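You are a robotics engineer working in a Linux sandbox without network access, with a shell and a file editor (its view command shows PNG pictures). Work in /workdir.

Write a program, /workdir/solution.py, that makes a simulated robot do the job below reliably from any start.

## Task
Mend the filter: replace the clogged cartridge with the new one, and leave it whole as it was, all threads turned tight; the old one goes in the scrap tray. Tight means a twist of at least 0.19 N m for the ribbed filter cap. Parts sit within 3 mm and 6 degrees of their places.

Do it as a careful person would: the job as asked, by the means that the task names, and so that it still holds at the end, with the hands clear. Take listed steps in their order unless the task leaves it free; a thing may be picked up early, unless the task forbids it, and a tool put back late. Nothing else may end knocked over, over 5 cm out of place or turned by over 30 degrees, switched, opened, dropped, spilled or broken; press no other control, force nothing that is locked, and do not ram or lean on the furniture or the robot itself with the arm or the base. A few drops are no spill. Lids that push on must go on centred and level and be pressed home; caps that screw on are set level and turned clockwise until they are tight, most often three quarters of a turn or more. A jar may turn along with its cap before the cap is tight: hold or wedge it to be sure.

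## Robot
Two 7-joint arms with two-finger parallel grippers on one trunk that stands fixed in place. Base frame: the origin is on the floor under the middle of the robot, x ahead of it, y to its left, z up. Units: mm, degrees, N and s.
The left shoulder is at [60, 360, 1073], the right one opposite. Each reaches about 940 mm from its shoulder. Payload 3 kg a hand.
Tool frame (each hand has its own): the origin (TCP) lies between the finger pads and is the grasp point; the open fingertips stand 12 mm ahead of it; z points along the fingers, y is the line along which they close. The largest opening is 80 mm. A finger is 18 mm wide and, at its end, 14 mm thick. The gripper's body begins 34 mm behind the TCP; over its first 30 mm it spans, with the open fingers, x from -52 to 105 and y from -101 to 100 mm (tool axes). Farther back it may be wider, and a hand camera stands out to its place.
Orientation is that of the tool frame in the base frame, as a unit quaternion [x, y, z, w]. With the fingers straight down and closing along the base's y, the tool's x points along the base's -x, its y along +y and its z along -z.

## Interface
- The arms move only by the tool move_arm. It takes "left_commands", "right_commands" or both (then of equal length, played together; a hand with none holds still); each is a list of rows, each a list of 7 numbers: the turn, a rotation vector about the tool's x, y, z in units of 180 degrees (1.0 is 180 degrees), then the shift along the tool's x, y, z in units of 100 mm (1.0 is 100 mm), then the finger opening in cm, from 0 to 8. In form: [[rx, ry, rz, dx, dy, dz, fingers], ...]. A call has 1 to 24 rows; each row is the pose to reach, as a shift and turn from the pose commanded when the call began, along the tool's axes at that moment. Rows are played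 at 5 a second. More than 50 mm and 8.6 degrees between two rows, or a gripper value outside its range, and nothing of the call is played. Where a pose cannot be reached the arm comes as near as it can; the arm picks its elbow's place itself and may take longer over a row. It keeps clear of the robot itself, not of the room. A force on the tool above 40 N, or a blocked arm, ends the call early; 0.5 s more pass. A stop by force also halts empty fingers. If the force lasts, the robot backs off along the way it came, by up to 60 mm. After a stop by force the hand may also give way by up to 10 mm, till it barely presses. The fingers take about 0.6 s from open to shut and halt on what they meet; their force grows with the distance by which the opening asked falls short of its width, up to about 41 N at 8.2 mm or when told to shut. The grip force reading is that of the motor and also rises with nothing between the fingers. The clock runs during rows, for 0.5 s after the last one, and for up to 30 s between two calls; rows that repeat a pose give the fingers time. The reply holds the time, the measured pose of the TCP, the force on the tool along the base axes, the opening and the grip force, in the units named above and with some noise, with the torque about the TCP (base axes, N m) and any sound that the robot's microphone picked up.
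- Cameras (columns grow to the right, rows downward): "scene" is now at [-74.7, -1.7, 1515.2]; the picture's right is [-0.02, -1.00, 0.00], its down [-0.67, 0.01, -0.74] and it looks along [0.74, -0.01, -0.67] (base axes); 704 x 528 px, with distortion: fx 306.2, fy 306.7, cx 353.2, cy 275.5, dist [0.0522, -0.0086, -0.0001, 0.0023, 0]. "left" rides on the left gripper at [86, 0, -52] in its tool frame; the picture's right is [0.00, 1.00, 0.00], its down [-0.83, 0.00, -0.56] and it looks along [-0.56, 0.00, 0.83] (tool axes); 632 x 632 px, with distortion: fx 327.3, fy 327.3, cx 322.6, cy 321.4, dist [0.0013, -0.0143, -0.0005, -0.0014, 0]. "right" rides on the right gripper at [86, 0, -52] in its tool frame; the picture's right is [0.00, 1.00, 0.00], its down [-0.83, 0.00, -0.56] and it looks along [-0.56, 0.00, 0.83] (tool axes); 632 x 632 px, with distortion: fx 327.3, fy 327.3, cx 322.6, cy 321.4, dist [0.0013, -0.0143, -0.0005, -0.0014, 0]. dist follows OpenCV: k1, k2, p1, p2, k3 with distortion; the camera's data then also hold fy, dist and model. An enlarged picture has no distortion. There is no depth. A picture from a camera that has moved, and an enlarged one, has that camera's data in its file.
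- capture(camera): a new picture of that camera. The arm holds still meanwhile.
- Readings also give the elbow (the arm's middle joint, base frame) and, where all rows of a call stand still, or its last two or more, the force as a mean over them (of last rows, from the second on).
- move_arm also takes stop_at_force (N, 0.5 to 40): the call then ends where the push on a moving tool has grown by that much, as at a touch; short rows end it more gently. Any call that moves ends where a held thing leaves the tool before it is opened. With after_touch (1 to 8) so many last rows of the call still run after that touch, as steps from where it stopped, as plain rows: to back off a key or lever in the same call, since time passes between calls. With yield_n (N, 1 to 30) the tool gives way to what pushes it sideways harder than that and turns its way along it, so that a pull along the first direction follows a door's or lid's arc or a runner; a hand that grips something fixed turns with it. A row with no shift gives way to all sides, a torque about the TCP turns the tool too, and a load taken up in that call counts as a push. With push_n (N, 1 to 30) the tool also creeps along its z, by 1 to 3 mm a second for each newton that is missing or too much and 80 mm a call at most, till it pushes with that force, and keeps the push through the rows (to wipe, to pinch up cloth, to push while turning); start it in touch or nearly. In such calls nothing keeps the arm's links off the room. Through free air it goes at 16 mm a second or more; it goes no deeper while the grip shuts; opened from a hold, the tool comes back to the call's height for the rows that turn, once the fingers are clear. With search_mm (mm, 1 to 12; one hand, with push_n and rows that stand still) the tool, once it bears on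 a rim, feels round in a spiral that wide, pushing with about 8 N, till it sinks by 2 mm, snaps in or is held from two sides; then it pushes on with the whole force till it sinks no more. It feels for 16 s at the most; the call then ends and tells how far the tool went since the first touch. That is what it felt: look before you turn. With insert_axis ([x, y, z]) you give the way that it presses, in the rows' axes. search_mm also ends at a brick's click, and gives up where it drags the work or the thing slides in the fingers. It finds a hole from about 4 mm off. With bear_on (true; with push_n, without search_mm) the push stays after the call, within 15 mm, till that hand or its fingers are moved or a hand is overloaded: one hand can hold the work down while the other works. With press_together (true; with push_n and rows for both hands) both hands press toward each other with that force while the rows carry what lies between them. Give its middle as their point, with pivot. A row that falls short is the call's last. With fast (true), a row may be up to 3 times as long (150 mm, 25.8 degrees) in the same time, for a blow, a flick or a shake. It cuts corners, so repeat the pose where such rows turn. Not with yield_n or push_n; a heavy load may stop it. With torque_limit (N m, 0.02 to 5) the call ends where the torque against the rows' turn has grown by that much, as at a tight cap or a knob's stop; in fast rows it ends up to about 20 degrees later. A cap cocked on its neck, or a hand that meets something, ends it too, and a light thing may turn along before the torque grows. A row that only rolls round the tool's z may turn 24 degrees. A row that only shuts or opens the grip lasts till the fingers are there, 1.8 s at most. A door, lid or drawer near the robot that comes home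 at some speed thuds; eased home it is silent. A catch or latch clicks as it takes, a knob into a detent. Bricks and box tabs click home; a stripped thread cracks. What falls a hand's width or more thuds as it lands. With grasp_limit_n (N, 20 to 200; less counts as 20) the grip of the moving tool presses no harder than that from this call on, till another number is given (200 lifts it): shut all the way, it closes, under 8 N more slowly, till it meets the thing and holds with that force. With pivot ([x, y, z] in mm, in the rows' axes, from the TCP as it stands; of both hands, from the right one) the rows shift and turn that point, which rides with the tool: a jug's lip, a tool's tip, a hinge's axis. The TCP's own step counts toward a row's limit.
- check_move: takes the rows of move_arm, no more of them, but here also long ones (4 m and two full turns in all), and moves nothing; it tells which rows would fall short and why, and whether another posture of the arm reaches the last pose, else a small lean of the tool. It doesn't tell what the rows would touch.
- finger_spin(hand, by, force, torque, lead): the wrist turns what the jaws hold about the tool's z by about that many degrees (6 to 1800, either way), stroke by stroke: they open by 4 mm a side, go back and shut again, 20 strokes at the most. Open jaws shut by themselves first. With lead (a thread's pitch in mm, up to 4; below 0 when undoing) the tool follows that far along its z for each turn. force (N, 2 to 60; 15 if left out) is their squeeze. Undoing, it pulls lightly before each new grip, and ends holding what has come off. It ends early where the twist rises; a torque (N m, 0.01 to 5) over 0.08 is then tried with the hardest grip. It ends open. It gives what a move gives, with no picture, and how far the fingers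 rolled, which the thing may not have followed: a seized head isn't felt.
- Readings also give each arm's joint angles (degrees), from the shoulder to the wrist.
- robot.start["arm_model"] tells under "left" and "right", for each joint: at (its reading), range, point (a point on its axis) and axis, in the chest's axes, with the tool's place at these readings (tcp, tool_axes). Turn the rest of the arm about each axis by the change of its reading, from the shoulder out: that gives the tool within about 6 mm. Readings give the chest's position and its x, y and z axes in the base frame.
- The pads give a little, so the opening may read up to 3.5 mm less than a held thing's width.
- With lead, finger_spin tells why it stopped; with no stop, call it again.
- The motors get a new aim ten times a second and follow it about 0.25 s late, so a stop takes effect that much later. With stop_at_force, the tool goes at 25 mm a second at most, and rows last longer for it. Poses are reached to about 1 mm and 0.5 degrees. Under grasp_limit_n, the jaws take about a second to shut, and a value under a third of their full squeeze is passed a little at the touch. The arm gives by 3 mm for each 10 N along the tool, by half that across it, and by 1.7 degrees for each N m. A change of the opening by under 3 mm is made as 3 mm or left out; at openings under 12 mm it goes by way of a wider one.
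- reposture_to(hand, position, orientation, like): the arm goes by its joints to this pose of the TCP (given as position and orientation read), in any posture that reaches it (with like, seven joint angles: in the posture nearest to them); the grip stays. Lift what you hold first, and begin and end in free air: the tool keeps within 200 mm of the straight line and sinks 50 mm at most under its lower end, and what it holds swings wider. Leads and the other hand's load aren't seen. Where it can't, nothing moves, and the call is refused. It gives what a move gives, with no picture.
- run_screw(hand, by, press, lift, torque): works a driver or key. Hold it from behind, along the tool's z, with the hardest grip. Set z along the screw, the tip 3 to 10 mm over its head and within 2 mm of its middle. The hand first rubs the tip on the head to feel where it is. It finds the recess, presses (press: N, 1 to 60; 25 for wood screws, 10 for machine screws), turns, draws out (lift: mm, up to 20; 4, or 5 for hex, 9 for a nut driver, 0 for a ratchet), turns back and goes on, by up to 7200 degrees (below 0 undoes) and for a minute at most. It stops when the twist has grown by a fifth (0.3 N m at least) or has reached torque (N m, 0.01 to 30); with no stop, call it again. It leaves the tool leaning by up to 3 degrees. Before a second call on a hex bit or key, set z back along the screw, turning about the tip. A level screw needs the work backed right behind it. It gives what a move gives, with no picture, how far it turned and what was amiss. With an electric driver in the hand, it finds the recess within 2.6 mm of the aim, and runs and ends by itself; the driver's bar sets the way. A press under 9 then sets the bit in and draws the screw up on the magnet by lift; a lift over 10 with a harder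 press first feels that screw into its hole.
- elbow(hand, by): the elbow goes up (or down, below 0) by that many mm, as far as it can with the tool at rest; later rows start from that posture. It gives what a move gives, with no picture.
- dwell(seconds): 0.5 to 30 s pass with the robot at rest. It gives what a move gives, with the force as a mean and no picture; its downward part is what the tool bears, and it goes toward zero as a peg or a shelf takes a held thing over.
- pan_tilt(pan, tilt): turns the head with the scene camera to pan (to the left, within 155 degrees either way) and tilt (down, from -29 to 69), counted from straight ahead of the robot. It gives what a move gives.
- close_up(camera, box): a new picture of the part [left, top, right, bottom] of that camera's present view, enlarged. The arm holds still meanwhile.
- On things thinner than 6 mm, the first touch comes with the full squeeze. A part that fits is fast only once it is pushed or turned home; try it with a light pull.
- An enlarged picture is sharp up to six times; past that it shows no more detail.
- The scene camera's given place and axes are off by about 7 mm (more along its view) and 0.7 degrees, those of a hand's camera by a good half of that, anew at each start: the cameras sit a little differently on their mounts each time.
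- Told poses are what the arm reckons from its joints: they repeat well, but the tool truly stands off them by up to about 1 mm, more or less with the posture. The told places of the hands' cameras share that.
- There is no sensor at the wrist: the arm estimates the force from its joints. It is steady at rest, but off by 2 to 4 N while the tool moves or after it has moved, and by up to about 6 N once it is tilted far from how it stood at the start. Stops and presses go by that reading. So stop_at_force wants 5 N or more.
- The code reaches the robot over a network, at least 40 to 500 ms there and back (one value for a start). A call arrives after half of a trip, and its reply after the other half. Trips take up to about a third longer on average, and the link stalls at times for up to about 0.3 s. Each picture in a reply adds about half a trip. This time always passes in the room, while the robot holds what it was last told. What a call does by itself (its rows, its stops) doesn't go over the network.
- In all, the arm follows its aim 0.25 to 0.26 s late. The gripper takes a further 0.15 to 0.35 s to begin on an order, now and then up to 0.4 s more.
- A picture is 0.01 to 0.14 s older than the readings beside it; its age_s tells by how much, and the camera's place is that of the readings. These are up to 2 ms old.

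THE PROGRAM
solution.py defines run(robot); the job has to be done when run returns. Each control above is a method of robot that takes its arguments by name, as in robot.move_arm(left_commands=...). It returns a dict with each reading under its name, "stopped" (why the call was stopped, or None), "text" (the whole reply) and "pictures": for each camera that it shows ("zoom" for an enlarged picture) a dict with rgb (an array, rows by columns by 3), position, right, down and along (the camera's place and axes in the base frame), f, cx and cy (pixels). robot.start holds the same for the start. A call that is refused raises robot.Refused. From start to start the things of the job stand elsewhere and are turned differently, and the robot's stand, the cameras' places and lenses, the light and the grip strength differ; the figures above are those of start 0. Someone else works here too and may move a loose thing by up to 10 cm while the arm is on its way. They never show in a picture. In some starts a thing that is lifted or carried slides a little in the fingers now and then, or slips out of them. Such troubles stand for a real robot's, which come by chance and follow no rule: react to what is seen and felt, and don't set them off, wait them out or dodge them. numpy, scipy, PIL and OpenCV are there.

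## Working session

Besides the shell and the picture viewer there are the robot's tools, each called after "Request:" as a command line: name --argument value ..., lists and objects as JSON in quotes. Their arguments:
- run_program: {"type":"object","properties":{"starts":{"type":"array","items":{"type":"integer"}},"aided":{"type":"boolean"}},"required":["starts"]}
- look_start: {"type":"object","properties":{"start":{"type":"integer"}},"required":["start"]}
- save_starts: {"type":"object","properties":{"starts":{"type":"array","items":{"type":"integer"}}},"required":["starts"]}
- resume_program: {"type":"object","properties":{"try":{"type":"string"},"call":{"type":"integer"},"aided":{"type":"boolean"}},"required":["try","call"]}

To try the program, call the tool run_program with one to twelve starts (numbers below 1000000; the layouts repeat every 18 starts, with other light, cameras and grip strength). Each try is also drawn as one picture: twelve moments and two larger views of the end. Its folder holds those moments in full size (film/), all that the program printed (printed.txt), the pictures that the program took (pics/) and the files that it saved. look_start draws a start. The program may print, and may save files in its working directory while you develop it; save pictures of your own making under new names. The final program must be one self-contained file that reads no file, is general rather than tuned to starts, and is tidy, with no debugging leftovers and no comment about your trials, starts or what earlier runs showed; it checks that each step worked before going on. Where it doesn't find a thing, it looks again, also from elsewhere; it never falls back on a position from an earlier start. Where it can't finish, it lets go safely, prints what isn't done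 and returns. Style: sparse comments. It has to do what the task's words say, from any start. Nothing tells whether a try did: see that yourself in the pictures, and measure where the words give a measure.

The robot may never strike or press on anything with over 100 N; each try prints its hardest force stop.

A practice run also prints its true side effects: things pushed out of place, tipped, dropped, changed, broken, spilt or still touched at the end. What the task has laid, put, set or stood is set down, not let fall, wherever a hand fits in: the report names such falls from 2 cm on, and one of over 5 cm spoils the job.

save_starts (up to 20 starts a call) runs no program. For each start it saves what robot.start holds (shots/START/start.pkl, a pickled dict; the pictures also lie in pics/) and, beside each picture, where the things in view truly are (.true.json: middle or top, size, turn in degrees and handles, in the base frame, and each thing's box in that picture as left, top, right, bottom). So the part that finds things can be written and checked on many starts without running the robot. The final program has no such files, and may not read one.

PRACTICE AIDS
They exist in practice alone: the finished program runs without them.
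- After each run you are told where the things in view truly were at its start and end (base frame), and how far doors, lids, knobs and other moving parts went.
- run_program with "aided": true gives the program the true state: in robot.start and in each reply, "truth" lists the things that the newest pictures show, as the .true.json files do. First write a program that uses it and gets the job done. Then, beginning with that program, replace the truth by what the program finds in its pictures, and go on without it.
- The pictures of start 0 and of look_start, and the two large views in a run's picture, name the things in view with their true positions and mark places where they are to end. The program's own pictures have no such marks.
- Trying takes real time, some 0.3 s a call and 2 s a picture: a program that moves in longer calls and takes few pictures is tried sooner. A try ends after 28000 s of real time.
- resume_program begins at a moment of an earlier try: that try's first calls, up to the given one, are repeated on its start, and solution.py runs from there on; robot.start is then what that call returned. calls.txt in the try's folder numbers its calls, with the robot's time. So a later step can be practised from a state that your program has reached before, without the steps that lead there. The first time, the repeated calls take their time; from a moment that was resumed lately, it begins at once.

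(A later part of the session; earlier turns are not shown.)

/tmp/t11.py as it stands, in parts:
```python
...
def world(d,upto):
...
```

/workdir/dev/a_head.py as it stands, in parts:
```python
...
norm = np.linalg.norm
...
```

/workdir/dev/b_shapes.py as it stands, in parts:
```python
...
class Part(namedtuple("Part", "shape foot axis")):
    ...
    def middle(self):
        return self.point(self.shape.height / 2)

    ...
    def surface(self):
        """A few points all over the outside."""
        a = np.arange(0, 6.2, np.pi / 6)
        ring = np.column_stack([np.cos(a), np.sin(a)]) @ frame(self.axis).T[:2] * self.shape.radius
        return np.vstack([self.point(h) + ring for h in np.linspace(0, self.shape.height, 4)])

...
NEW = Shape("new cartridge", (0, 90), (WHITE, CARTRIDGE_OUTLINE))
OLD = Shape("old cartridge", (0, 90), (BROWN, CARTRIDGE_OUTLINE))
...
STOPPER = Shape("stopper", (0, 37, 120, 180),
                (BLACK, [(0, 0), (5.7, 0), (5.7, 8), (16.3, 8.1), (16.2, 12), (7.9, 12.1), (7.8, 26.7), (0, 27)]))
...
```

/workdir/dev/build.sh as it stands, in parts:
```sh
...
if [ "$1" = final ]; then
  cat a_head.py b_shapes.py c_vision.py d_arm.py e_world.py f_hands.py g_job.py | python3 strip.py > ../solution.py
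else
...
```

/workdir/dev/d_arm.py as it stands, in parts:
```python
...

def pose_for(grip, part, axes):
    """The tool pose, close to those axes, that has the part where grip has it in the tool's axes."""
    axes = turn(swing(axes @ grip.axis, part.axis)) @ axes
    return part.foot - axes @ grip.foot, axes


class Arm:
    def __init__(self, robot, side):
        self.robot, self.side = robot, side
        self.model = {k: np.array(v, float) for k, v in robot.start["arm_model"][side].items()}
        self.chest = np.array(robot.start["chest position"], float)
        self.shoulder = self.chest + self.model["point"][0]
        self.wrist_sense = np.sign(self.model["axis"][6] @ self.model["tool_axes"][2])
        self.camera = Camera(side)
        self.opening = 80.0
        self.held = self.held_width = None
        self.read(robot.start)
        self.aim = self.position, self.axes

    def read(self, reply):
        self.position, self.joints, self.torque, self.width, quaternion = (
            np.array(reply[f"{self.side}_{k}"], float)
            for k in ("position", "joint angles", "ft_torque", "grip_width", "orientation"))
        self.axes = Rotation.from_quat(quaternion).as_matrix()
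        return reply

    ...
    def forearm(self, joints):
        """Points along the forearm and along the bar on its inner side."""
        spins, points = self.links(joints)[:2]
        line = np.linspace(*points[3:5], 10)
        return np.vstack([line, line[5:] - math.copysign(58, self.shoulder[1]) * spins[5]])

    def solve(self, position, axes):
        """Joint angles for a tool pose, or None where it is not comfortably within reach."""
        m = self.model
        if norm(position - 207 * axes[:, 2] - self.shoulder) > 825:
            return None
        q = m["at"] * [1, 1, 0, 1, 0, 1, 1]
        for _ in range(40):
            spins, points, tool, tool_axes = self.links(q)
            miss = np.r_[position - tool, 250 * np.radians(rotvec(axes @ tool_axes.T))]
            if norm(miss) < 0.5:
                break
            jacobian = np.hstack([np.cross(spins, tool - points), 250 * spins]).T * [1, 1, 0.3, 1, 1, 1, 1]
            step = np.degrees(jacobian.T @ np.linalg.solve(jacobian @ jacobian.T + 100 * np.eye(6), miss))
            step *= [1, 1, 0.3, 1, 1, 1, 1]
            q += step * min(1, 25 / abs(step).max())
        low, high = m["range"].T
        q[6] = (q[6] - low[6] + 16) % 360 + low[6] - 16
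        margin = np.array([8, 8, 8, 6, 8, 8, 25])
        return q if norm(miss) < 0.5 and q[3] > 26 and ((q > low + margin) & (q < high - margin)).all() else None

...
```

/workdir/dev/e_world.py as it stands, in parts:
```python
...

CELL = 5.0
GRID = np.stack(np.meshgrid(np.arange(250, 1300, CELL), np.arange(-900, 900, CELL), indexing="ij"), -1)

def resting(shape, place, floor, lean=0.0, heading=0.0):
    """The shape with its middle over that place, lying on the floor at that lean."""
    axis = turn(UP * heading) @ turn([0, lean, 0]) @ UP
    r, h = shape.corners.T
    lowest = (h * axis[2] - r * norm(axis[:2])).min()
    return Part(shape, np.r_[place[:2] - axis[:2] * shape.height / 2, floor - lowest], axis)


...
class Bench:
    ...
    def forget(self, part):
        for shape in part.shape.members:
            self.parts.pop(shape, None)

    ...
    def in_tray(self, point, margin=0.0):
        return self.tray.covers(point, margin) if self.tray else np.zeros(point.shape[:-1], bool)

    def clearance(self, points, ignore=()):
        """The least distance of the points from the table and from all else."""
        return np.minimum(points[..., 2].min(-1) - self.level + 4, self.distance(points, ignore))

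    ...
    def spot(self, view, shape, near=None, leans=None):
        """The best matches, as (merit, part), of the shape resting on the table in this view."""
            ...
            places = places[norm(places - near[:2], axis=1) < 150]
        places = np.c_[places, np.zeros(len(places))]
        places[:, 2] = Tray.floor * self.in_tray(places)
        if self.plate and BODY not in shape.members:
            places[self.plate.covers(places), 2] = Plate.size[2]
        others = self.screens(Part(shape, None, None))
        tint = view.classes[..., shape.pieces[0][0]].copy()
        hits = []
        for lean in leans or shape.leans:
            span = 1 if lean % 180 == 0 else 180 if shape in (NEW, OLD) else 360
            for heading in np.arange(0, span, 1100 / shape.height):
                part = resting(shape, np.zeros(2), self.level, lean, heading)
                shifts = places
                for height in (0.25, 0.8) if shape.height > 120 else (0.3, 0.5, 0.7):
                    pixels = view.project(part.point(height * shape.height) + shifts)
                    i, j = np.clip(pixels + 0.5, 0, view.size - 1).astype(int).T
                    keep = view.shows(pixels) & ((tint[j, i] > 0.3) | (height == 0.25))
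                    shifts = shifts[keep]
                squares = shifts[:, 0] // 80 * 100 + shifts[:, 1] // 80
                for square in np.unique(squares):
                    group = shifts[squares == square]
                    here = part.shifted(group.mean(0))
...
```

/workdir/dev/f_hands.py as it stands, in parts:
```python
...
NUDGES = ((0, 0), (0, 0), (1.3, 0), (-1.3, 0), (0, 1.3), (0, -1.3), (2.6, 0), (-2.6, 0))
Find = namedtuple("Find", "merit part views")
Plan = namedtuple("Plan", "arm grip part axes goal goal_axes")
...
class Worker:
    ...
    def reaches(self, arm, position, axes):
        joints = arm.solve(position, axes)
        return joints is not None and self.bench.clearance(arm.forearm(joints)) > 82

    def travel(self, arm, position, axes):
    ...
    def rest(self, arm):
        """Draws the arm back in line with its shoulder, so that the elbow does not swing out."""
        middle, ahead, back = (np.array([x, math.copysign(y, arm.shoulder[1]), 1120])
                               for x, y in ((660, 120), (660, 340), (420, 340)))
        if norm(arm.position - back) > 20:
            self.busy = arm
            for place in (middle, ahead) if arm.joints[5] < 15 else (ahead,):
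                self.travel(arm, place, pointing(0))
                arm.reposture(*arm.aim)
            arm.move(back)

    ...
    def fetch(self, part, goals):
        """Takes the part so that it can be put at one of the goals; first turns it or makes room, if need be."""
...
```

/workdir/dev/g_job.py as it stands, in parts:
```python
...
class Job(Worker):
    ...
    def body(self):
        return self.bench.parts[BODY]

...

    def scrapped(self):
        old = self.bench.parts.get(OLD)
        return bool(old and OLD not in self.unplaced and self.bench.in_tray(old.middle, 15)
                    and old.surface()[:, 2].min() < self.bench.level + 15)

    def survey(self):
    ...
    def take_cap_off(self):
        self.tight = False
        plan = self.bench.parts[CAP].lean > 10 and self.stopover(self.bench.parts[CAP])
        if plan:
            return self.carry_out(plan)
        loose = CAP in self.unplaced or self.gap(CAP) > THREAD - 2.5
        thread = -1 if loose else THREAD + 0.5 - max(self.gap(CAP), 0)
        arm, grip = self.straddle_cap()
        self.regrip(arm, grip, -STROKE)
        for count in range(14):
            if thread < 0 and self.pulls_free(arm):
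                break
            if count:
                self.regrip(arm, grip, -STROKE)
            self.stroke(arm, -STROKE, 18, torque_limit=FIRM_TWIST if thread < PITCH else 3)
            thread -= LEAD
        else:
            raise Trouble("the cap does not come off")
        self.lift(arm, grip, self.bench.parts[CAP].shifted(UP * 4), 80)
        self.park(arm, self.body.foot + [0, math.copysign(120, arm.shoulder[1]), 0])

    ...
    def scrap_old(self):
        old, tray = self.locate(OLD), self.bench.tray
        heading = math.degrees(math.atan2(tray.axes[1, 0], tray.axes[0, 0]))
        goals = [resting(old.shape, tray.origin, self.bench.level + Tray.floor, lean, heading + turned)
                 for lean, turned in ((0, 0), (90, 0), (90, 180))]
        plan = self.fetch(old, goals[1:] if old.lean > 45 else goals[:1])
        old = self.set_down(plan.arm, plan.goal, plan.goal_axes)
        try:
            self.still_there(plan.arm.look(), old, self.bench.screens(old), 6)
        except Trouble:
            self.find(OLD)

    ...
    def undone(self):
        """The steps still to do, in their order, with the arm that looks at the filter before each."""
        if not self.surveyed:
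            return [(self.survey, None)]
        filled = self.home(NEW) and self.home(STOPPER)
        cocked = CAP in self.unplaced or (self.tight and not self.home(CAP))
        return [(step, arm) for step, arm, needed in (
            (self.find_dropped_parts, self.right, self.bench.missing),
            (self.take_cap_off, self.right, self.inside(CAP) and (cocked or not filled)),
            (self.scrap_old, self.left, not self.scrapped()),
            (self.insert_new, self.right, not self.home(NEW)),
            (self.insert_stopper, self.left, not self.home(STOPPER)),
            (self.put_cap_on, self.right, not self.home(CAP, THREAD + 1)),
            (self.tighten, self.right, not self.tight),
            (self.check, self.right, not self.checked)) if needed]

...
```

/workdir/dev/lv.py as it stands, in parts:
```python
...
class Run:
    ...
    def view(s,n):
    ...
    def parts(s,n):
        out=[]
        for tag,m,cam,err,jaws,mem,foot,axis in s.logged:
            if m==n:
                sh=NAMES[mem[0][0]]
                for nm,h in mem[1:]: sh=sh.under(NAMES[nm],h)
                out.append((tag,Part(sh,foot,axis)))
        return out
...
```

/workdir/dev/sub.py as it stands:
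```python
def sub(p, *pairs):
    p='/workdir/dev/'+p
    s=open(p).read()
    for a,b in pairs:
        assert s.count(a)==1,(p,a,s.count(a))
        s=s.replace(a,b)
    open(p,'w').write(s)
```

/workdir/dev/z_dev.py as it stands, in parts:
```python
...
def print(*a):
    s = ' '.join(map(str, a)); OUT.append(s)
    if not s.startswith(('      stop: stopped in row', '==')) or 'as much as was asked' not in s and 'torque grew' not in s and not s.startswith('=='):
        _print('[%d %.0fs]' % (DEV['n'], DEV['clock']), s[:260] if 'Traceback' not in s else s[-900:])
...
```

```bash
cd /workdir/dev; cp -r /workdir/dev /tmp/dev_backup_$(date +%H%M) ; python3 - <<'E'
exec(open('sub.py').read())
sub('e_world.py',
("""        for lean in leans or shape.leans:
            span = 1 if lean % 180 == 0 else 180 if shape in (NEW, OLD) else 360
            for heading in np.arange(0, span, 1100 / shape.height):
                part = resting(shape, np.zeros(2), self.level, lean, heading)
                shifts = places
""","""        cartridge = shape in (NEW, OLD)
        for lean in leans or shape.leans + (PROPPED,) * bool(cartridge and self.tray):
            span = 1 if lean % 180 == 0 else 180 if cartridge and lean == 90 else 360
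            for heading in np.arange(0, span, 1100 / shape.height):
                part = resting(shape, np.zeros(2), self.level, lean, heading)
                shifts = places
                if lean == PROPPED:
                    shifts = places[self.in_tray(places + part.foot) != self.in_tray(places + part.top, 4)]
"""),
("CELL = 5.0\n","# The lean of a cartridge that has one end on the tray's rim.\nPROPPED = 66\nCELL = 5.0\n"))
E
cat > /tmp/t12.py <<'E'
exec(open('/tmp/t11.py').read().split("if __name__")[0])
for d,ns,near in (('036_start15',(178,181,210,213,216),(648,196)),('036_start2',(186,189,196,200,243),(712,88))):
    r,w,b=world('/workdir/runs/'+d,134); b.forget(b.parts[OLD]) if OLD in b.parts else None
    b.parts.pop(STOPPER,None)
    for n in ns:
        if n not in r.file: print('no',n); continue
        v=r.view(n); t=time.time()
        h=b.spot(v,OLD,np.array(near,float))
        print(d,n,round(time.time()-t,1),[(round(s,2),p.middle.round(),round(p.lean)) for s,p in h[:3]])
    for n in r.file:
        if 'zoom' in r.calls[n][2]['pictures'] and 160<n<180:
            v=r.view(n); t=time.time(); h=b.spot(v,OLD)
            print(d,'zoom',n,round(time.time()-t,1),[(round(s,2),p.middle.round(),round(p.lean)) for s,p in h[:3]])
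E
python3 /tmp/t12.py
```

```text
036_start15 178 0.4 [(np.float64(0.8), array([646., 204., 780.]), 67), (np.float64(0.65), array([648., 196., 763.]), 89), (np.float64(0.62), array([645., 196., 762.]), 87)]
036_start15 181 0.6 [(np.float64(0.79), array([646., 203., 779.]), 75), (np.float64(0.63), array([648., 200., 762.]), 94), (np.float64(0.52), array([645., 203., 783.]), 70)]
036_start15 210 0.5 [(np.float64(0.8), array([646., 204., 780.]), 67), (np.float64(0.59), array([646., 189., 762.]), 91), (np.float64(0.42), array([644., 191., 762.]), 87)]
036_start15 213 0.4 [(np.float64(0.8), array([647., 203., 778.]), 72), (np.float64(0.62), array([649., 197., 763.]), 91), (np.float64(0.61), array([650., 196., 762.]), 87)]
036_start15 216 0.6 [(np.float64(0.79), array([646., 203., 779.]), 75), (np.float64(0.63), array([648., 200., 762.]), 94), (np.float64(0.51), array([645., 203., 782.]), 70)]
036_start15 zoom 164 0.7 [(np.float64(0.76), array([667., 210., 762.]), 86), (np.float64(0.72), array([672., 206., 782.]), 66), (np.float64(0.7), array([637., 204., 781.]), 70)]
036_start15 zoom 165 0.7 [(np.float64(0.73), array([669., 210., 762.]), 89), (np.float64(0.71), array([671., 206., 782.]), 66), (np.float64(0.71), array([637., 204., 782.]), 71)]
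036_start15 zoom 166 0.2 []
036_start2 186 0.6 [(np.float64(0.63), array([714.,  92., 779.]), 65), (np.float64(0.48), array([709.,  85., 758.]), 96), (np.float64(0.37), array([714., 103., 778.]), 67)]
036_start2 189 0.7 [(np.float64(0.78), array([719.,  90., 778.]), 64), (np.float64(0.55), array([732.,  82., 757.]), 89), (np.float64(0.46), array([722.,  92., 778.]), 64)]
036_start2 196 0.6 [(np.float64(0.81), array([714.,  88., 780.]), 60), (np.float64(0.34), array([711.,  82., 778.]), 66), (np.float64(0.32), array([716., 121., 799.]), 0)]
036_start2 200 0.6 [(np.float64(0.79), array([717.,  89., 778.]), 61), (np.float64(0.54), array([726.,  88., 758.]), 84), (np.float64(0.48), array([719.,  94., 778.]), 67)]
036_start2 243 0.7 [(np.float64(0.59), array([713.,  92., 780.]), 64), (np.float64(0.31), array([710.,  82., 758.]), 92), (np.float64(0.31), array([713.,  82., 778.]), 65)]
036_start2 zoom 167 0.8 [(np.float64(0.72), array([741.,  88., 758.]), 89), (np.float64(0.7), array([719.,  86., 778.]), 66), (np.float64(0.68), array([730., 104., 778.]), 66)]
036_start2 zoom 168 0.8 [(np.float64(0.72), array([740.,  88., 758.]), 89), (np.float64(0.68), array([719.,  86., 777.]), 66), (np.float64(0.67), array([731., 104., 778.]), 66)]
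036_start2 zoom 169 0.2 []
```

```bash
cd /workdir/dev; python3 - <<'E'
exec(open('sub.py').read())
sub('d_arm.py',
("""def pose_for(grip, part, axes):""","""WRIST = 207.0


def pose_for(grip, part, axes):"""),
("norm(position - 207 * axes[:, 2] - self.shoulder)","norm(position - WRIST * axes[:, 2] - self.shoulder)"),
("""        self.wrist_sense = np.sign""","""        self.mirror = np.array([1, np.sign(self.shoulder[1]), 1])
        self.wrist_sense = np.sign"""),
("line[5:] - math.copysign(58, self.shoulder[1]) * spins[5]","line[5:] - 58 * self.mirror[1] * spins[5]"))
sub('f_hands.py',
("""        joints = arm.solve(position, axes)
        return joints is not None and self.bench.clearance(arm.forearm(joints)) > 82
""","""        \"\"\"Whether the arm gets there, clear of the things and of the other hand at rest.\"\"\"
        joints, wrist = arm.solve(position, axes), position - WRIST * axes[:, 2]
        return (joints is not None and self.bench.clearance(arm.forearm(joints)) > 82
                and norm((wrist - REST * arm.mirror * [1, -1, 1])[:2]) > 230)
"""),
("""        middle, ahead, back = (np.array([x, math.copysign(y, arm.shoulder[1]), 1120])
                               for x, y in ((660, 120), (660, 340), (420, 340)))
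""","""        middle, ahead, back = (REST + [(240, -220, 0), (240, 0, 0), (0, 0, 0)]) * arm.mirror
"""),
("""Find = namedtuple(""","""REST = np.array([420.0, 340.0, 1120.0])
Find = namedtuple("""))
sub('g_job.py',
("self.body.foot + [0, math.copysign(120, arm.shoulder[1]), 0]","self.body.foot + arm.mirror * [0, 120, 0]"),
("""    def scrapped(self):
        old = self.bench.parts.get(OLD)
        return bool(old and OLD not in self.unplaced and self.bench.in_tray(old.middle, 15)
                    and old.surface()[:, 2].min() < self.bench.level + 15)
""","""    def scrapped(self):
        old = self.bench.parts.get(OLD)
        return bool(old and self.bench.in_tray(old.middle, 15) and old.surface()[:, 2].min() < self.bench.level + 15)
"""),
("""        plan = self.fetch(old, goals[1:] if old.lean > 45 else goals[:1])
""","""        goals = goals[1:] if old.lean > 45 else goals[:1]
        # One that has fallen into the tray is laid there afresh only if a hand fits in.
        if self.scrapped() and not self.plan(old, goals, False):
            return self.unplaced.discard(OLD)
        plan = self.fetch(old, goals)
"""),
("(self.scrap_old, self.left, not self.scrapped()),","(self.scrap_old, self.left, OLD in self.unplaced or not self.scrapped()),"))
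E
grep -n "scrapped\|207" *.py | grep -v "^x_\|^z_" | head; head -12 d_arm.py; cat > x_cfg.py <<'E'

DROP_SHAPES = [('old cartridge', False)]*4 + [('new cartridge', False), ('cap', True), ('cap', False), ('stopper', False)]
DROP_CALLS = [1, 1, 2, 2, 3]
E
./build.sh dev "x_cfg.py x_drop.py"; for k in n c s o; do python3 /tmp/e7.py $k 3 25 2>&1 | tail -2; done
```

```text
d_arm.py:3:WRIST = 207.0
g_job.py:30:    def scrapped(self):
g_job.py:199:        if self.scrapped() and not self.plan(old, goals, False):
g_job.py:264:            (self.scrap_old, self.left, OLD in self.unplaced or not self.scrapped()),
# ---------------------------------------------------------------- arms

WRIST = 207.0


def pose_for(grip, part, axes):
    """The tool pose, close to those axes, that has the part where grip has it in the tool's axes."""
    axes = turn(swing(axes @ grip.axis, part.axis)) @ axes
    return part.foot - axes @ grip.foot, axes


class Arm:
1711 ../solution.py
start106 [ 879 -157  767] lean 90 tray 0 dbody 92 plate 1 dcard 39: move cap NONE(4 ways) 27s
Counter({(0, False, True): 141, (1, False, True): 26, (0, True, True): 15, (1, True, True): 7, (0, False, False): 4, (2, False, True): 3, (2, True, True): 3, (0, True, False): 1})
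start208 [840  -3 768] lean 90 tray 0 dbody 106 plate 0 dcard 67: NONE(3 ways) 23s
Counter({(1, False, True): 130, (0, False, True): 52, (1, True, True): 8, (2, False, True): 6, (0, False, False): 2, (0, True, True): 2})
Still running in the background as job /tmp/bash_jobs.1000/251b731cccd4 (pid 7699).
```

Request:
run_program --starts '[16,15,2,13,4,5,10,12,1,0,17,9]'

```text
start 16: the program ran to its end; ended at 2887 s after 1508 calls; force stops 0; side effects: none; picture: runs/037_start16/film.png
truly, at the start (base frame, mm): washer filter body middle [790.0, -137.0, 802.0], turned -141.0 degrees; cartridge middle [633.0, -98.0, 794.0], turned -146.0 degrees; ribbed filter cap middle [790.0, -137.0, 882.0], turned -141.0 degrees; clogged cartridge middle [790.0, -137.0, 837.0], turned -141.0 degrees; scrap tray top [720.0, 210.0, 744.0], turned -90.0 degrees; scrap tray middle [720.0, 210.0, 757.0], turned -90.0 degrees
truly, at the end (base frame, mm): washer filter body middle [790.0, -137.0, 802.0], turned -141.0 degrees; cartridge middle [790.0, -137.0, 837.0], turned -163.0 degrees; cartridge stopper middle [718.0, 273.0, 758.0], turned -127.0 degrees; ribbed filter cap middle [821.0, -330.0, 773.0], turned -170.0 degrees; clogged cartridge middle [738.0, 200.0, 798.0], turned -149.0 degrees; scrap tray top [732.0, 189.0, 744.0], turned -91.0 degrees
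[133 247s] TEST DROP ('old cartridge', False) [727. 211. 980.]
[133 247s] Trouble: the old cartridge slipped out of the fingers.
[315 585s] Trouble: the stopper is nowhere to be seen.
[388 736s] Trouble: the stopper is nowhere to be seen.
[471 909s] Trouble: the stopper is nowhere to be seen.
[609 1189s] Trouble: the stopper is nowhere to be seen.
[682 1335s] Trouble: the stopper is nowhere to be seen.
[767 1508s] Trouble: the stopper is nowhere to be seen.
[947 1862s] Trouble: the stopper has moved.
[1001 1960s]       stop: stopped in row 17 (left hand): the arm was blocked (forearm on something outside); the commanded pose is now the measured one
[1001 1960s] extra {'the left forearm leant on something, up to 36 N': ''}
[1001 1960s] Trouble: the left arm was stopped.
[1123 2186s] Trouble: the stopper cannot be gripped where it is.
[1285 2476s] Trouble: the stopper cannot be gripped where it is.
[1456 2789s] Trouble: the stopper cannot be gripped where it is.
[1508 2887s] Not done: insert stopper, put cap on, tighten, check.
[1508 2887s] cpu 508 clock 2886.7 MB 398

start 15: the program ran to its end; ended at 703 s after 355 calls; force stops 0; side effects: none; picture: runs/037_start15/film.png
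truly, at the start (base frame, mm): washer filter body middle [638.0, -130.0, 802.0], turned -72.0 degrees; cartridge middle [505.0, -172.0, 794.0], turned -9.0 degrees; ribbed filter cap middle [638.0, -130.0, 882.0], turned -72.0 degrees; clogged cartridge middle [638.0, -130.0, 837.0], turned -72.0 degrees; scrap tray top [620.0, 210.0, 744.0], turned -90.0 degrees; scrap tray middle [620.0, 210.0, 757.0], turned -90.0 degrees
truly, at the end (base frame, mm): washer filter body middle [638.0, -130.0, 802.0], turned -72.0 degrees; cartridge middle [637.0, -130.0, 837.0], turned -18.0 degrees; ribbed filter cap middle [638.0, -130.0, 882.0], turned -77.0 degrees; clogged cartridge middle [617.0, 220.0, 798.0], turned -50.0 degrees; scrap tray top [620.0, 210.0, 744.0], turned -90.0 degrees; scrap tray middle [620.0, 210.0, 757.0], turned -90.0 degrees
[170 329s] TEST DROP ('new cartridge', False) [ 532. -164.  991.]
[170 329s] Trouble: the new cartridge slipped out of the fingers.
[355 703s] The filter is mended.
[355 703s] cpu 39 clock 703.1 MB 398

start 2: the program ran to its end; ended at 794 s after 375 calls; force stops 0; side effects: none; picture: runs/037_start2/film.png
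truly, at the start (base frame, mm): washer filter body middle [676.0, -34.0, 802.0], turned -95.0 degrees; cartridge middle [772.0, -208.0, 794.0], turned 131.0 degrees; ribbed filter cap middle [676.0, -34.0, 882.0], turned -95.0 degrees; clogged cartridge middle [676.0, -34.0, 837.0], turned -95.0 degrees; scrap tray top [720.0, 210.0, 744.0], turned -90.0 degrees; scrap tray middle [720.0, 210.0, 757.0], turned -90.0 degrees
truly, at the end (base frame, mm): washer filter body middle [676.0, -34.0, 802.0], turned -95.0 degrees; cartridge middle [676.0, -33.0, 837.0], turned 140.0 degrees; ribbed filter cap middle [676.0, -34.0, 882.0], turned -103.0 degrees; clogged cartridge middle [719.0, 212.0, 798.0], turned -81.0 degrees; scrap tray top [720.0, 210.0, 744.0], turned -90.0 degrees
[137 287s] TEST DROP ('old cartridge', False) [725. 215. 870.]
[137 287s] Trouble: the old cartridge slipped out of the fingers.
[375 794s] The filter is mended.
[375 794s] cpu 40 clock 794.1 MB 398

start 13: the program ran to its end; ended at 904 s after 474 calls; force stops 0; side effects: none; picture: runs/037_start13/film.png
truly, at the start (base frame, mm): washer filter body middle [686.0, 8.0, 802.0], turned -77.0 degrees; cartridge middle [647.0, -194.0, 794.0], turned -155.0 degrees; ribbed filter cap middle [686.0, 8.0, 882.0], turned -77.0 degrees; clogged cartridge middle [686.0, 8.0, 837.0], turned -77.0 degrees; scrap tray top [620.0, 310.0, 744.0], turned -90.0 degrees; scrap tray middle [620.0, 310.0, 757.0], turned -90.0 degrees
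truly, at the end (base frame, mm): washer filter body middle [685.0, 8.0, 802.0], turned -77.0 degrees; cartridge middle [685.0, 7.0, 837.0], turned -147.0 degrees; cartridge stopper middle [685.0, 7.0, 896.0], turned -71.0 degrees; ribbed filter cap middle [685.0, 8.0, 882.0], turned 152.0 degrees; clogged cartridge middle [622.0, 315.0, 798.0], turned -46.0 degrees; scrap tray top [620.0, 310.0, 744.0], turned -90.0 degrees; scrap tray middle [620.0, 310.0, 757.0], turned -90.0 degrees
[244 426s] TEST DROP ('cap', True) [ 584. -110.  978.]
[244 426s] Trouble: the cap slipped out of the fingers.
[291 519s] Trouble: the filter has moved.
[293 521s] extra {'right hand would fall short': 'row 3, 4, 5, 6, 7, 8, 9, 10, 11, 12, 13, 14, 15, 16, 17, 18, 19, 20, 21, 22, 23 (row 3: the arm is stretched; short by 4.0 mm and 3.0 degrees; another posture of the arm reaches the last pose)'}
[295 524s] Trouble: it found no way there; nothing moved.
[297 526s] extra {'right hand would fall short': 'row 2, 3, 4, 5, 6, 7, 8, 9, 10, 11, 12, 13, 14, 15, 16, 17, 18, 19, 20, 21, 22, 23 (row 2: the arm is stretched; short by 5.0 mm and 2.0 degrees; another posture of the arm reaches the last pose)'}
[299 528s] Trouble: it found no way there; nothing moved.
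[301 530s] extra {'right hand would fall short': 'row 2, 3, 4, 5, 6, 7, 8, 9, 10, 11, 12, 13, 14, 15, 16, 17, 18, 19, 20, 21, 22, 23 (row 2: the arm is stretched; short by 4.0 mm and 2.0 degrees; another posture of the arm reaches the last pose)'}
[303 532s] Trouble: it found no way there; nothing moved.
[355 667s] Trouble: the cap is nowhere to be seen.
[471 904s] The filter is mended.
[471 904s] cpu 123 clock 904.0 MB 402

start 4: the program ran to its end; ended at 2526 s after 1086 calls; force stops 0; side effects: filter cartridge on the floor; picture: runs/037_start4/film.png
truly, at the start (base frame, mm): washer filter body middle [751.0, 17.0, 802.0], turned -137.0 degrees; cartridge middle [592.0, -7.0, 794.0], turned -3.0 degrees; ribbed filter cap middle [751.0, 17.0, 882.0], turned -137.0 degrees; clogged cartridge middle [751.0, 17.0, 837.0], turned -137.0 degrees; scrap tray top [720.0, 310.0, 744.0], turned -90.0 degrees; scrap tray middle [720.0, 310.0, 757.0], turned -90.0 degrees
truly, at the end (base frame, mm): washer filter body middle [751.0, 17.0, 802.0], turned -137.0 degrees; cartridge middle [380.0, 179.0, 17.0], turned -66.0 degrees; cartridge stopper middle [726.0, 317.0, 857.0], turned -110.0 degrees; ribbed filter cap middle [641.0, -180.0, 773.0], turned -147.0 degrees; clogged cartridge middle [725.0, 317.0, 798.0], turned -110.0 degrees; scrap tray top [720.0, 310.0, 744.0], turned -90.0 degrees
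[174 315s] TEST DROP ('new cartridge', False) [742.  16. 999.]
[174 315s] Trouble: the new cartridge slipped out of the fingers.
[238 478s] Trouble: the new cartridge is nowhere to be seen.
[427 908s] Trouble: the new cartridge is nowhere to be seen.
[482 1050s] Trouble: the new cartridge is nowhere to be seen.
[734 1629s] Trouble: the new cartridge cannot be gripped where it is.
[822 1847s] Trouble: the new cartridge cannot be gripped where it is.
[898 2047s] Trouble: the new cartridge cannot be gripped where it is.
[988 2267s] Trouble: the new cartridge cannot be gripped where it is.
[1081 2496s] Trouble: the new cartridge cannot be gripped where it is.
[1086 2526s] Not done: insert new, insert stopper, put cap on, tighten, check.
[1086 2526s] cpu 1005 clock 2526.3 MB 398

start 5: the program ran to its end; ended at 630 s after 350 calls; force stops 0; side effects: none; picture: runs/037_start5/film.png
truly, at the start (base frame, mm): washer filter body middle [643.0, -162.0, 802.0], turned -126.0 degrees; cartridge middle [483.0, -85.0, 794.0], turned 154.0 degrees; ribbed filter cap middle [643.0, -162.0, 882.0], turned -126.0 degrees; clogged cartridge middle [643.0, -162.0, 837.0], turned -126.0 degrees; scrap tray top [570.0, 210.0, 744.0], turned -90.0 degrees; scrap tray middle [570.0, 210.0, 757.0], turned -90.0 degrees
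truly, at the end (base frame, mm): washer filter body middle [643.0, -161.0, 802.0], turned -126.0 degrees; cartridge middle [643.0, -162.0, 837.0], turned 146.0 degrees; ribbed filter cap middle [643.0, -161.0, 882.0], turned -143.0 degrees; clogged cartridge middle [567.0, 221.0, 798.0], turned -105.0 degrees; scrap tray top [570.0, 210.0, 744.0], turned -90.0 degrees; scrap tray middle [570.0, 210.0, 757.0], turned -90.0 degrees
[174 308s] TEST DROP ('new cartridge', False) [ 643. -161.  975.]
[174 308s] Trouble: the new cartridge slipped out of the fingers.
[350 630s] The filter is mended.
[350 630s] cpu 36 clock 630.5 MB 398

start 10: the program ran to its end; ended at 1086 s after 582 calls; force stops 0; side effects: filter plug on the floor; filter clogged was dropped, not set down; picture: runs/037_start10/film.png
truly, at the start (base frame, mm): washer filter body middle [738.0, 26.0, 802.0], turned -122.0 degrees; cartridge middle [886.0, -87.0, 794.0], turned -103.0 degrees; ribbed filter cap middle [738.0, 26.0, 882.0], turned -122.0 degrees; clogged cartridge middle [738.0, 26.0, 837.0], turned -122.0 degrees; scrap tray top [670.0, 360.0, 744.0], turned -90.0 degrees; scrap tray middle [670.0, 360.0, 757.0], turned -90.0 degrees
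truly, at the end (base frame, mm): washer filter body middle [738.0, 27.0, 802.0], turned -122.0 degrees; cartridge middle [886.0, -87.0, 794.0], turned -103.0 degrees; cartridge stopper middle [570.0, 590.0, 14.0], turned -23.0 degrees; ribbed filter cap middle [730.0, -179.0, 773.0], turned -147.0 degrees; clogged cartridge middle [627.0, 371.0, 760.0], turned -13.0 degrees; scrap tray top [670.0, 360.0, 744.0], turned -90.0 degrees; scrap tray middle [670.0, 360.0, 757.0], turned -90.0 degrees
[133 246s] TEST DROP ('old cartridge', False) [681. 311. 981.]
[133 246s] Trouble: the old cartridge slipped out of the fingers.
[205 377s] Trouble: the stopper is nowhere to be seen.
[267 496s] Trouble: the stopper is nowhere to be seen.
[329 613s] Trouble: the stopper is nowhere to be seen.
[391 730s] Trouble: the stopper is nowhere to be seen.
[453 847s] Trouble: the stopper is nowhere to be seen.
[515 962s] Trouble: the stopper is nowhere to be seen.
[577 1077s] Trouble: the stopper is nowhere to be seen.
[582 1086s] Not done: find dropped parts, scrap old, insert new, insert stopper, put cap on, tighten, check.
[582 1086s] cpu 210 clock 1086.3 MB 403

start 12: the program ran to its end; ended at 895 s after 471 calls; force stops 0; side effects: none; picture: runs/037_start12/film.png
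truly, at the start (base frame, mm): washer filter body middle [689.0, -165.0, 802.0], turned -15.0 degrees; cartridge middle [515.0, -397.0, 794.0], turned -129.0 degrees; ribbed filter cap middle [689.0, -165.0, 882.0], turned -15.0 degrees; clogged cartridge middle [689.0, -165.0, 837.0], turned -15.0 degrees; scrap tray top [620.0, 210.0, 744.0], turned -90.0 degrees; scrap tray middle [620.0, 210.0, 757.0], turned -90.0 degrees; filter leaflet middle [928.0, -9.0, 873.0], turned -90.0 degrees
truly, at the end (base frame, mm): washer filter body middle [689.0, -165.0, 802.0], turned -15.0 degrees; cartridge middle [689.0, -165.0, 837.0], turned 59.0 degrees; ribbed filter cap middle [689.0, -165.0, 882.0], turned -33.0 degrees; clogged cartridge middle [623.0, 212.0, 798.0], turned 5.0 degrees; scrap tray top [620.0, 210.0, 744.0], turned -90.0 degrees; scrap tray middle [620.0, 210.0, 757.0], turned -90.0 degrees
[175 323s] TEST DROP ('new cartridge', False) [ 687. -164. 1000.]
[175 323s] Trouble: the new cartridge slipped out of the fingers.
[223 413s] Trouble: the place for the new cartridge is not free.
[227 419s] Trouble: the place for the new cartridge is not free.
[274 517s] extra {'right hand would fall short': 'row 20, 21, 22, 23 (row 20: joint 5, 7 at its end (1 is at the shoulder); short by 4.0 mm and 3.0 degrees; another posture of the arm reaches the last pose)'}
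[282 532s] Trouble: the filter has moved.
[471 895s] The filter is mended.
[471 895s] cpu 56 clock 894.7 MB 398

start 1: the program ran to its end; ended at 731 s after 380 calls; force stops 0; side effects: filter clogged was dropped, not set down; picture: runs/037_start1/film.png
truly, at the start (base frame, mm): washer filter body middle [578.0, -100.0, 802.0], turned -73.0 degrees; cartridge middle [604.0, -290.0, 794.0], turned -173.0 degrees; ribbed filter cap middle [578.0, -100.0, 882.0], turned -73.0 degrees; clogged cartridge middle [578.0, -100.0, 837.0], turned -73.0 degrees; scrap tray top [620.0, 260.0, 744.0], turned -90.0 degrees; scrap tray middle [620.0, 260.0, 757.0], turned -90.0 degrees
truly, at the end (base frame, mm): washer filter body middle [578.0, -100.0, 802.0], turned -73.0 degrees; cartridge middle [579.0, -100.0, 837.0], turned -146.0 degrees; ribbed filter cap middle [578.0, -100.0, 882.0], turned -56.0 degrees; clogged cartridge middle [620.0, 261.0, 798.0], turned -51.0 degrees; scrap tray top [620.0, 260.0, 744.0], turned -90.0 degrees; scrap tray middle [620.0, 260.0, 757.0], turned -90.0 degrees
[139 263s] TEST DROP ('old cartridge', False) [620. 270. 932.]
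[139 263s] Trouble: the old cartridge slipped out of the fingers.
[380 730s] The filter is mended.
[380 730s] cpu 41 clock 730.5 MB 402

start 0: the program ran to its end; ended at 1849 s after 845 calls; force stops 0; side effects: filter clogged was dropped, not set down; picture: runs/037_start0/film.png
truly, at the start (base frame, mm): washer filter body middle [741.0, -124.0, 802.0], turned -112.0 degrees; cartridge middle [674.0, -344.0, 794.0], turned -13.0 degrees; ribbed filter cap middle [741.0, -124.0, 882.0], turned -112.0 degrees; clogged cartridge middle [741.0, -124.0, 837.0], turned -112.0 degrees; scrap tray top [670.0, 260.0, 744.0], turned -90.0 degrees; scrap tray middle [670.0, 260.0, 757.0], turned -90.0 degrees
truly, at the end (base frame, mm): washer filter body middle [741.0, -125.0, 802.0], turned -112.0 degrees; cartridge middle [741.0, -124.0, 837.0], turned 12.0 degrees; cartridge stopper middle [741.0, -124.0, 896.0], turned 142.0 degrees; ribbed filter cap middle [741.0, -125.0, 882.0], turned -132.0 degrees; clogged cartridge middle [659.0, 260.0, 760.0], turned 178.0 degrees; scrap tray top [670.0, 260.0, 744.0], turned -90.0 degrees
[135 292s] TEST DROP ('old cartridge', False) [683. 202. 983.]
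[135 292s] Trouble: the old cartridge slipped out of the fingers.
[285 610s] extra {'left hand would fall short': 'row 1, 2, 3 (row 1: the arm is stretched; short by 144.0 mm and 0.0 degrees; another posture of the arm reaches the last pose)'}
[490 1079s] Trouble: the stopper cannot be gripped where it is.
[492 1084s] extra {'right hand out of reach, approached as far as the arm can': 'row 6 (row 6: the arm is stretched; short by 9.0 mm and 0.0 degrees)'}
[492 1084s] Trouble: the right arm fell short.
[648 1415s] Trouble: the stopper does not go into its seat.
[668 1452s] Trouble: the stopper does not come down where it should.
[845 1849s] The filter is mended.
[845 1849s] cpu 152 clock 1848.9 MB 398

start 17: the program ran to its end; ended at 794 s after 365 calls; force stops 0; side effects: none; picture: runs/037_start17/film.png
truly, at the start (base frame, mm): washer filter body middle [711.0, 54.0, 802.0], turned -82.0 degrees; cartridge middle [665.0, -172.0, 794.0], turned -38.0 degrees; ribbed filter cap middle [711.0, 54.0, 882.0], turned -82.0 degrees; clogged cartridge middle [711.0, 54.0, 837.0], turned -82.0 degrees; scrap tray top [720.0, 360.0, 744.0], turned -90.0 degrees; scrap tray middle [720.0, 360.0, 757.0], turned -90.0 degrees
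truly, at the end (base frame, mm): washer filter body middle [711.0, 54.0, 802.0], turned -82.0 degrees; cartridge middle [712.0, 54.0, 837.0], turned -16.0 degrees; ribbed filter cap middle [711.0, 54.0, 882.0], turned 75.0 degrees; clogged cartridge middle [725.0, 365.0, 798.0], turned -54.0 degrees; scrap tray top [720.0, 360.0, 744.0], turned -90.0 degrees
[204 431s] TEST DROP ('stopper', False) [725. 365. 920.]
[204 431s] Trouble: the stopper slipped out of the fingers.
[365 794s] The filter is mended.
[365 794s] cpu 41 clock 793.9 MB 398

start 9: the program ran to its end; ended at 4719 s after 2243 calls; force stops 0; side effects: filter scrap was pushed out of place; picture: runs/037_start9/film.png
truly, at the start (base frame, mm): washer filter body middle [807.0, -108.0, 802.0], turned -63.0 degrees; cartridge middle [664.0, -138.0, 794.0], turned 28.0 degrees; ribbed filter cap middle [807.0, -108.0, 882.0], turned -63.0 degrees; clogged cartridge middle [807.0, -108.0, 837.0], turned -63.0 degrees; scrap tray top [770.0, 360.0, 744.0], turned -90.0 degrees; scrap tray middle [770.0, 360.0, 757.0], turned -90.0 degrees
truly, at the end (base frame, mm): washer filter body middle [807.0, -108.0, 802.0], turned -63.0 degrees; cartridge middle [807.0, -108.0, 837.0], turned 28.0 degrees; cartridge stopper middle [736.0, 36.0, 757.0], turned -22.0 degrees; ribbed filter cap middle [820.0, -300.0, 773.0], turned -85.0 degrees; clogged cartridge middle [743.0, 142.0, 798.0], turned -25.0 degrees; scrap tray top [743.0, 135.0, 744.0], turned -127.0 degrees
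0 degrees; another posture of the arm reaches the last pose)'}
[571 1154s] extra {'left hand would fall short': 'row 1 (row 1: the arm is stretched; short by 36.0 mm and 0.0 degrees; no clear posture reaches the last pose from here; it does with the tool turned by [13.0, -27.0, 0.0] degrees about the base axes)'}
[574 1162s] extra {'left hand would fall short': 'row 1, 2, 3 (row 1: the arm is stretched; short by 92.0 mm and 0.0 degrees; another posture of the arm reaches the last pose)'}
[843 1753s] extra {'left hand would fall short': 'row 1, 2, 3, 4, 5, 6, 7, 8, 9, 10, 11, 12, 13, 14, 15, 16, 17, 18, 19, 20, 21, 22, 23 (row 1: the arm is stretched; short by 133.0 mm and 0.0 degrees; another posture of the arm reaches the last pose)'}
[848 1764s] extra {'left hand would fall short': 'row 1, 2, 3 (row 1: the arm is stretched; short by 99.0 mm and 0.0 degrees; another posture of the arm reaches the last pose)'}
[913 1907s] Trouble: the stopper cannot be gripped where it is.
[1105 2302s] extra {'left hand would fall short': 'row 1, 2, 3, 4, 5, 6, 7, 8, 9, 10, 11, 12, 13, 14, 15, 16, 17, 18, 19, 20, 21, 22, 23 (row 1: the arm is stretched; short by 113.0 mm and 0.0 degrees; another posture of the arm reaches the last pose)'}
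[1110 2314s] extra {'left hand would fall short': 'row 1, 2, 3 (row 1: the arm is stretched; short by 100.0 mm and 0.0 degrees; another posture of the arm reaches the last pose)'}
[1201 2516s] extra {'left hand would fall short': 'row 1, 2, 3, 4, 5, 6, 16, 17, 18, 19, 20, 21, 22, 23 (row 1: the arm is stretched; short by 62.0 mm and 0.0 degrees; another posture of the arm reaches the last pose)'}
[1206 2527s] extra {'left hand would fall short': 'row 1, 2, 3 (row 1: the arm is stretched; short by 97.0 mm and 0.0 degrees; another posture of the arm reaches the last pose)'}
[1397 2937s] Trouble: the stopper cannot be gripped where it is.
[1833 3854s] extra {'left hand would fall short': 'row 1, 2, 3, 4, 5, 16, 17, 18, 19, 20, 21, 22, 23 (row 1: the arm is stretched; short by 58.0 mm and 0.0 degrees; another posture of the arm reaches the last pose)'}
[1838 3865s] extra {'left hand would fall short': 'row 1, 2, 3 (row 1: the arm is stretched; short by 96.0 mm and 0.0 degrees; another posture of the arm reaches the last pose)'}
[1948 4102s] Trouble: the stopper cannot be gripped where it is.
[2198 4629s] Trouble: the stopper has moved.
[2243 4719s] Not done: insert stopper, put cap on, tighten, check.
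[2243 4719s] cpu 828 clock 4719.1 MB 520
```

```bash
cat /tmp/bash_jobs.1000/251b731cccd4/stdout | tail -5
```

```text
Counter({(1, False, True): 130, (0, False, True): 52, (1, True, True): 8, (2, False, True): 6, (0, False, False): 2, (0, True, True): 2})
start106 [852 -47 754] lean 120 tray 0 dbody 109 plate 0 dcard 67: NONE(3 ways) 58s
Counter({(2, False, True): 88, (0, False, True): 61, (0, False, False): 10, (1, False, True): 10, (3, False, True): 10, (2, True, True): 9, (0, True, True): 5, (1, True, True): 3, (3, True, True): 2, (0, True, False): 2})
start106 [852  63 757] lean 90 tray 0 dbody 209 plate 0 dcard 94: push [-100   82] l tilt 24 h 40 NONE(0 ways) 4s
Counter({(0, False, True): 131, (0, True, True): 23, (1, False, True): 18, (0, False, False): 11, (2, False, True): 7, (1, True, True): 6, (0, True, False): 3, (2, True, True): 1})
```

```bash
cd /workdir; sed -n '/^139 /,/^215 /p' runs/037_start1/log.txt | cut -c1-150 | head -50; echo; grep -E "^[0-9]+ +[0-9]+s [A-Z_]{5,}" runs/037_start0/log.txt | head -30; sed -n '/^13[5-9] /,/^230 /p' runs/037_start0/log.txt | grep -v sighted | cut -c1-150 | head -40
```

```text
123  264s SCRAP_OLD 
147  316s FIND_DROPPED_PARTS 
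205  441s SCRAP_OLD 
249  535s INSERT_NEW 
284  610s INSERT_STOPPER 
285  610s REPOSTURE [ 0.  33.5 56.2  3.9 50.8 -3.5 62.9  1.2]
505 1111s INSERT_STOPPER 
678 1471s FIND_DROPPED_PARTS 
713 1550s INSERT_STOPPER 
747 1629s PUT_CAP_ON 
777 1693s TIGHTEN 
829 1814s CHECK   
```

```bash
cd /workdir; awk '$1>=130 && $1<=215' runs/037_start1/log.txt | grep -v sighted | cut -c1-130 | head -40; echo;  awk '$1>=135 && $1<=250' runs/037_start0/log.txt | grep -v sighted | cut -c1-130 | tail -24
```

```text
136  258s held    old car+ [620. 270. 922.] 1* [ 0.73 -0.02 -0.23 -0.64]
136  258s bare    [61. 62.]
148  279s first   filter [577. -99. 803.] 0* [0.77]
151  284s study   filter [578. -99. 804.] 0* [0.75 0.71]
151  284s seated  stopper [578. -99. 899.] 1* [ 0.02 -0.19  0.4   0.27]
151  284s seated  old car [577. -99. 839.] 1* [ 0.   -0.52 -0.56  0.46]
151  284s FIND_DROPPED_PARTS 
158  299s first   old car [620. 269. 795.] 1* [0.65 0.63 0.25]
161  305s study   old car [620. 270. 800.] 0* [0.62 0.61]
164  310s first   old car [620. 269. 798.] 0* [0.61 0.63]
167  315s study   old car [620. 270. 800.] 0* [0.63 0.61]
167  315s seated  stopper [620. 269. 858.] 1* [ 0.81 -0.09  0.14 -1.87]
176  332s first   filter [ 578. -100.  803.] 0* [0.75]
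179  337s study   filter [ 578. -100.  803.] 0* [0.69 0.69]
179  337s SCRAP_OLD 
182  343s first   old car+ [620. 269. 799.] 0* [0.71]
185  348s study   old car+ [620. 270. 800.] 0* [0.72 0.71]
189  352s there   old car+ [620. 269. 800.] 0* [ 0.74 -0.11 -0.15 -0.26]
191  357s closed  33.3
196  364s held    old car+ [619. 260. 924.] 1* [ 0.74 -0.   -0.1  -0.45]
196  364s bare    [62. 63.]
198  368s held    old car+ [619. 261. 824.] 0* [ 0.73  0.11  0.19 -0.34]
201  374s lowered old car+ [619. 261. 799.] 0* [0.5  0.19 0.26]
204  378s there   old car+ [619. 261. 799.] 0* [ 0.73 -0.38 -0.03  0.  ]
212  393s first   filter [577. -99. 803.] 0* [0.72]
215  398s study   filter [578. -99. 804.] 0* [0.7  0.69]
215  398s INSERT_NEW 

166  355s study   old car [678. 235. 761.] 90* [0.8 0.8]
166  355s seated  stopper [668. 293. 761.] 90* [ 0.03  0.06 -0.56  0.37]
166  355s seated  stopper [688. 176. 762.] 90* [ 0.17 -0.05  0.35  0.43]
169  361s first   stopper [605. 176. 759.] 37* [0.   0.45 0.33 0.32 0.31 0.31 0.25]
172  366s first   stopper [479. 237. 754.] 180* [0.23 0.4  0.38 0.3  0.28 0.2  0.19]
185  396s first   stopper [633. 460. 753.] 126* [0.8  0.78 0.78 0.74 0.62 0.62 0.61]
188  403s study   stopper [633. 459. 754.] 120* [0.78 0.79]
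202  435s first   filter [ 740. -124.  802.] 0* [0.71]
205  441s study   filter [ 740. -124.  802.] 0* [0.68 0.66]
205  441s SCRAP_OLD 
209  449s first   old car [678. 234. 760.] 91* [0.8  0.8  0.32 0.28 0.24 0.24]
212  455s study   old car [678. 234. 761.] 90* [0.8  0.79]
216  465s there   old car [678. 234. 760.] 90* [ 0.8   0.12  0.01 -0.12]
218  471s closed  32.2
224  480s held    old car [669. 260. 885.] 90* [ 0.8  -0.04 -0.05 -0.58]
224  480s bare    [0. 0.]
226  484s held    old car [669. 261. 786.] 90* [ 0.79  0.03  0.05 -0.35]
229  492s lowered old car [670. 261. 760.] 90* [ 0.46  0.09 -1.63]
232  496s there   old car [670. 261. 760.] 90* [ 0.12  0.2   0.01 -0.  ]
236  508s first   old car [658. 260. 759.] 91* [0.8 0.8 0.4]
239  514s study   old car [658. 261. 760.] 91* [0.8  0.78]
246  529s first   filter [ 741. -123.  802.] 0* [0.72]
249  535s study   filter [ 741. -124.  803.] 0* [0.72 0.69]
249  535s INSERT_NEW 
```

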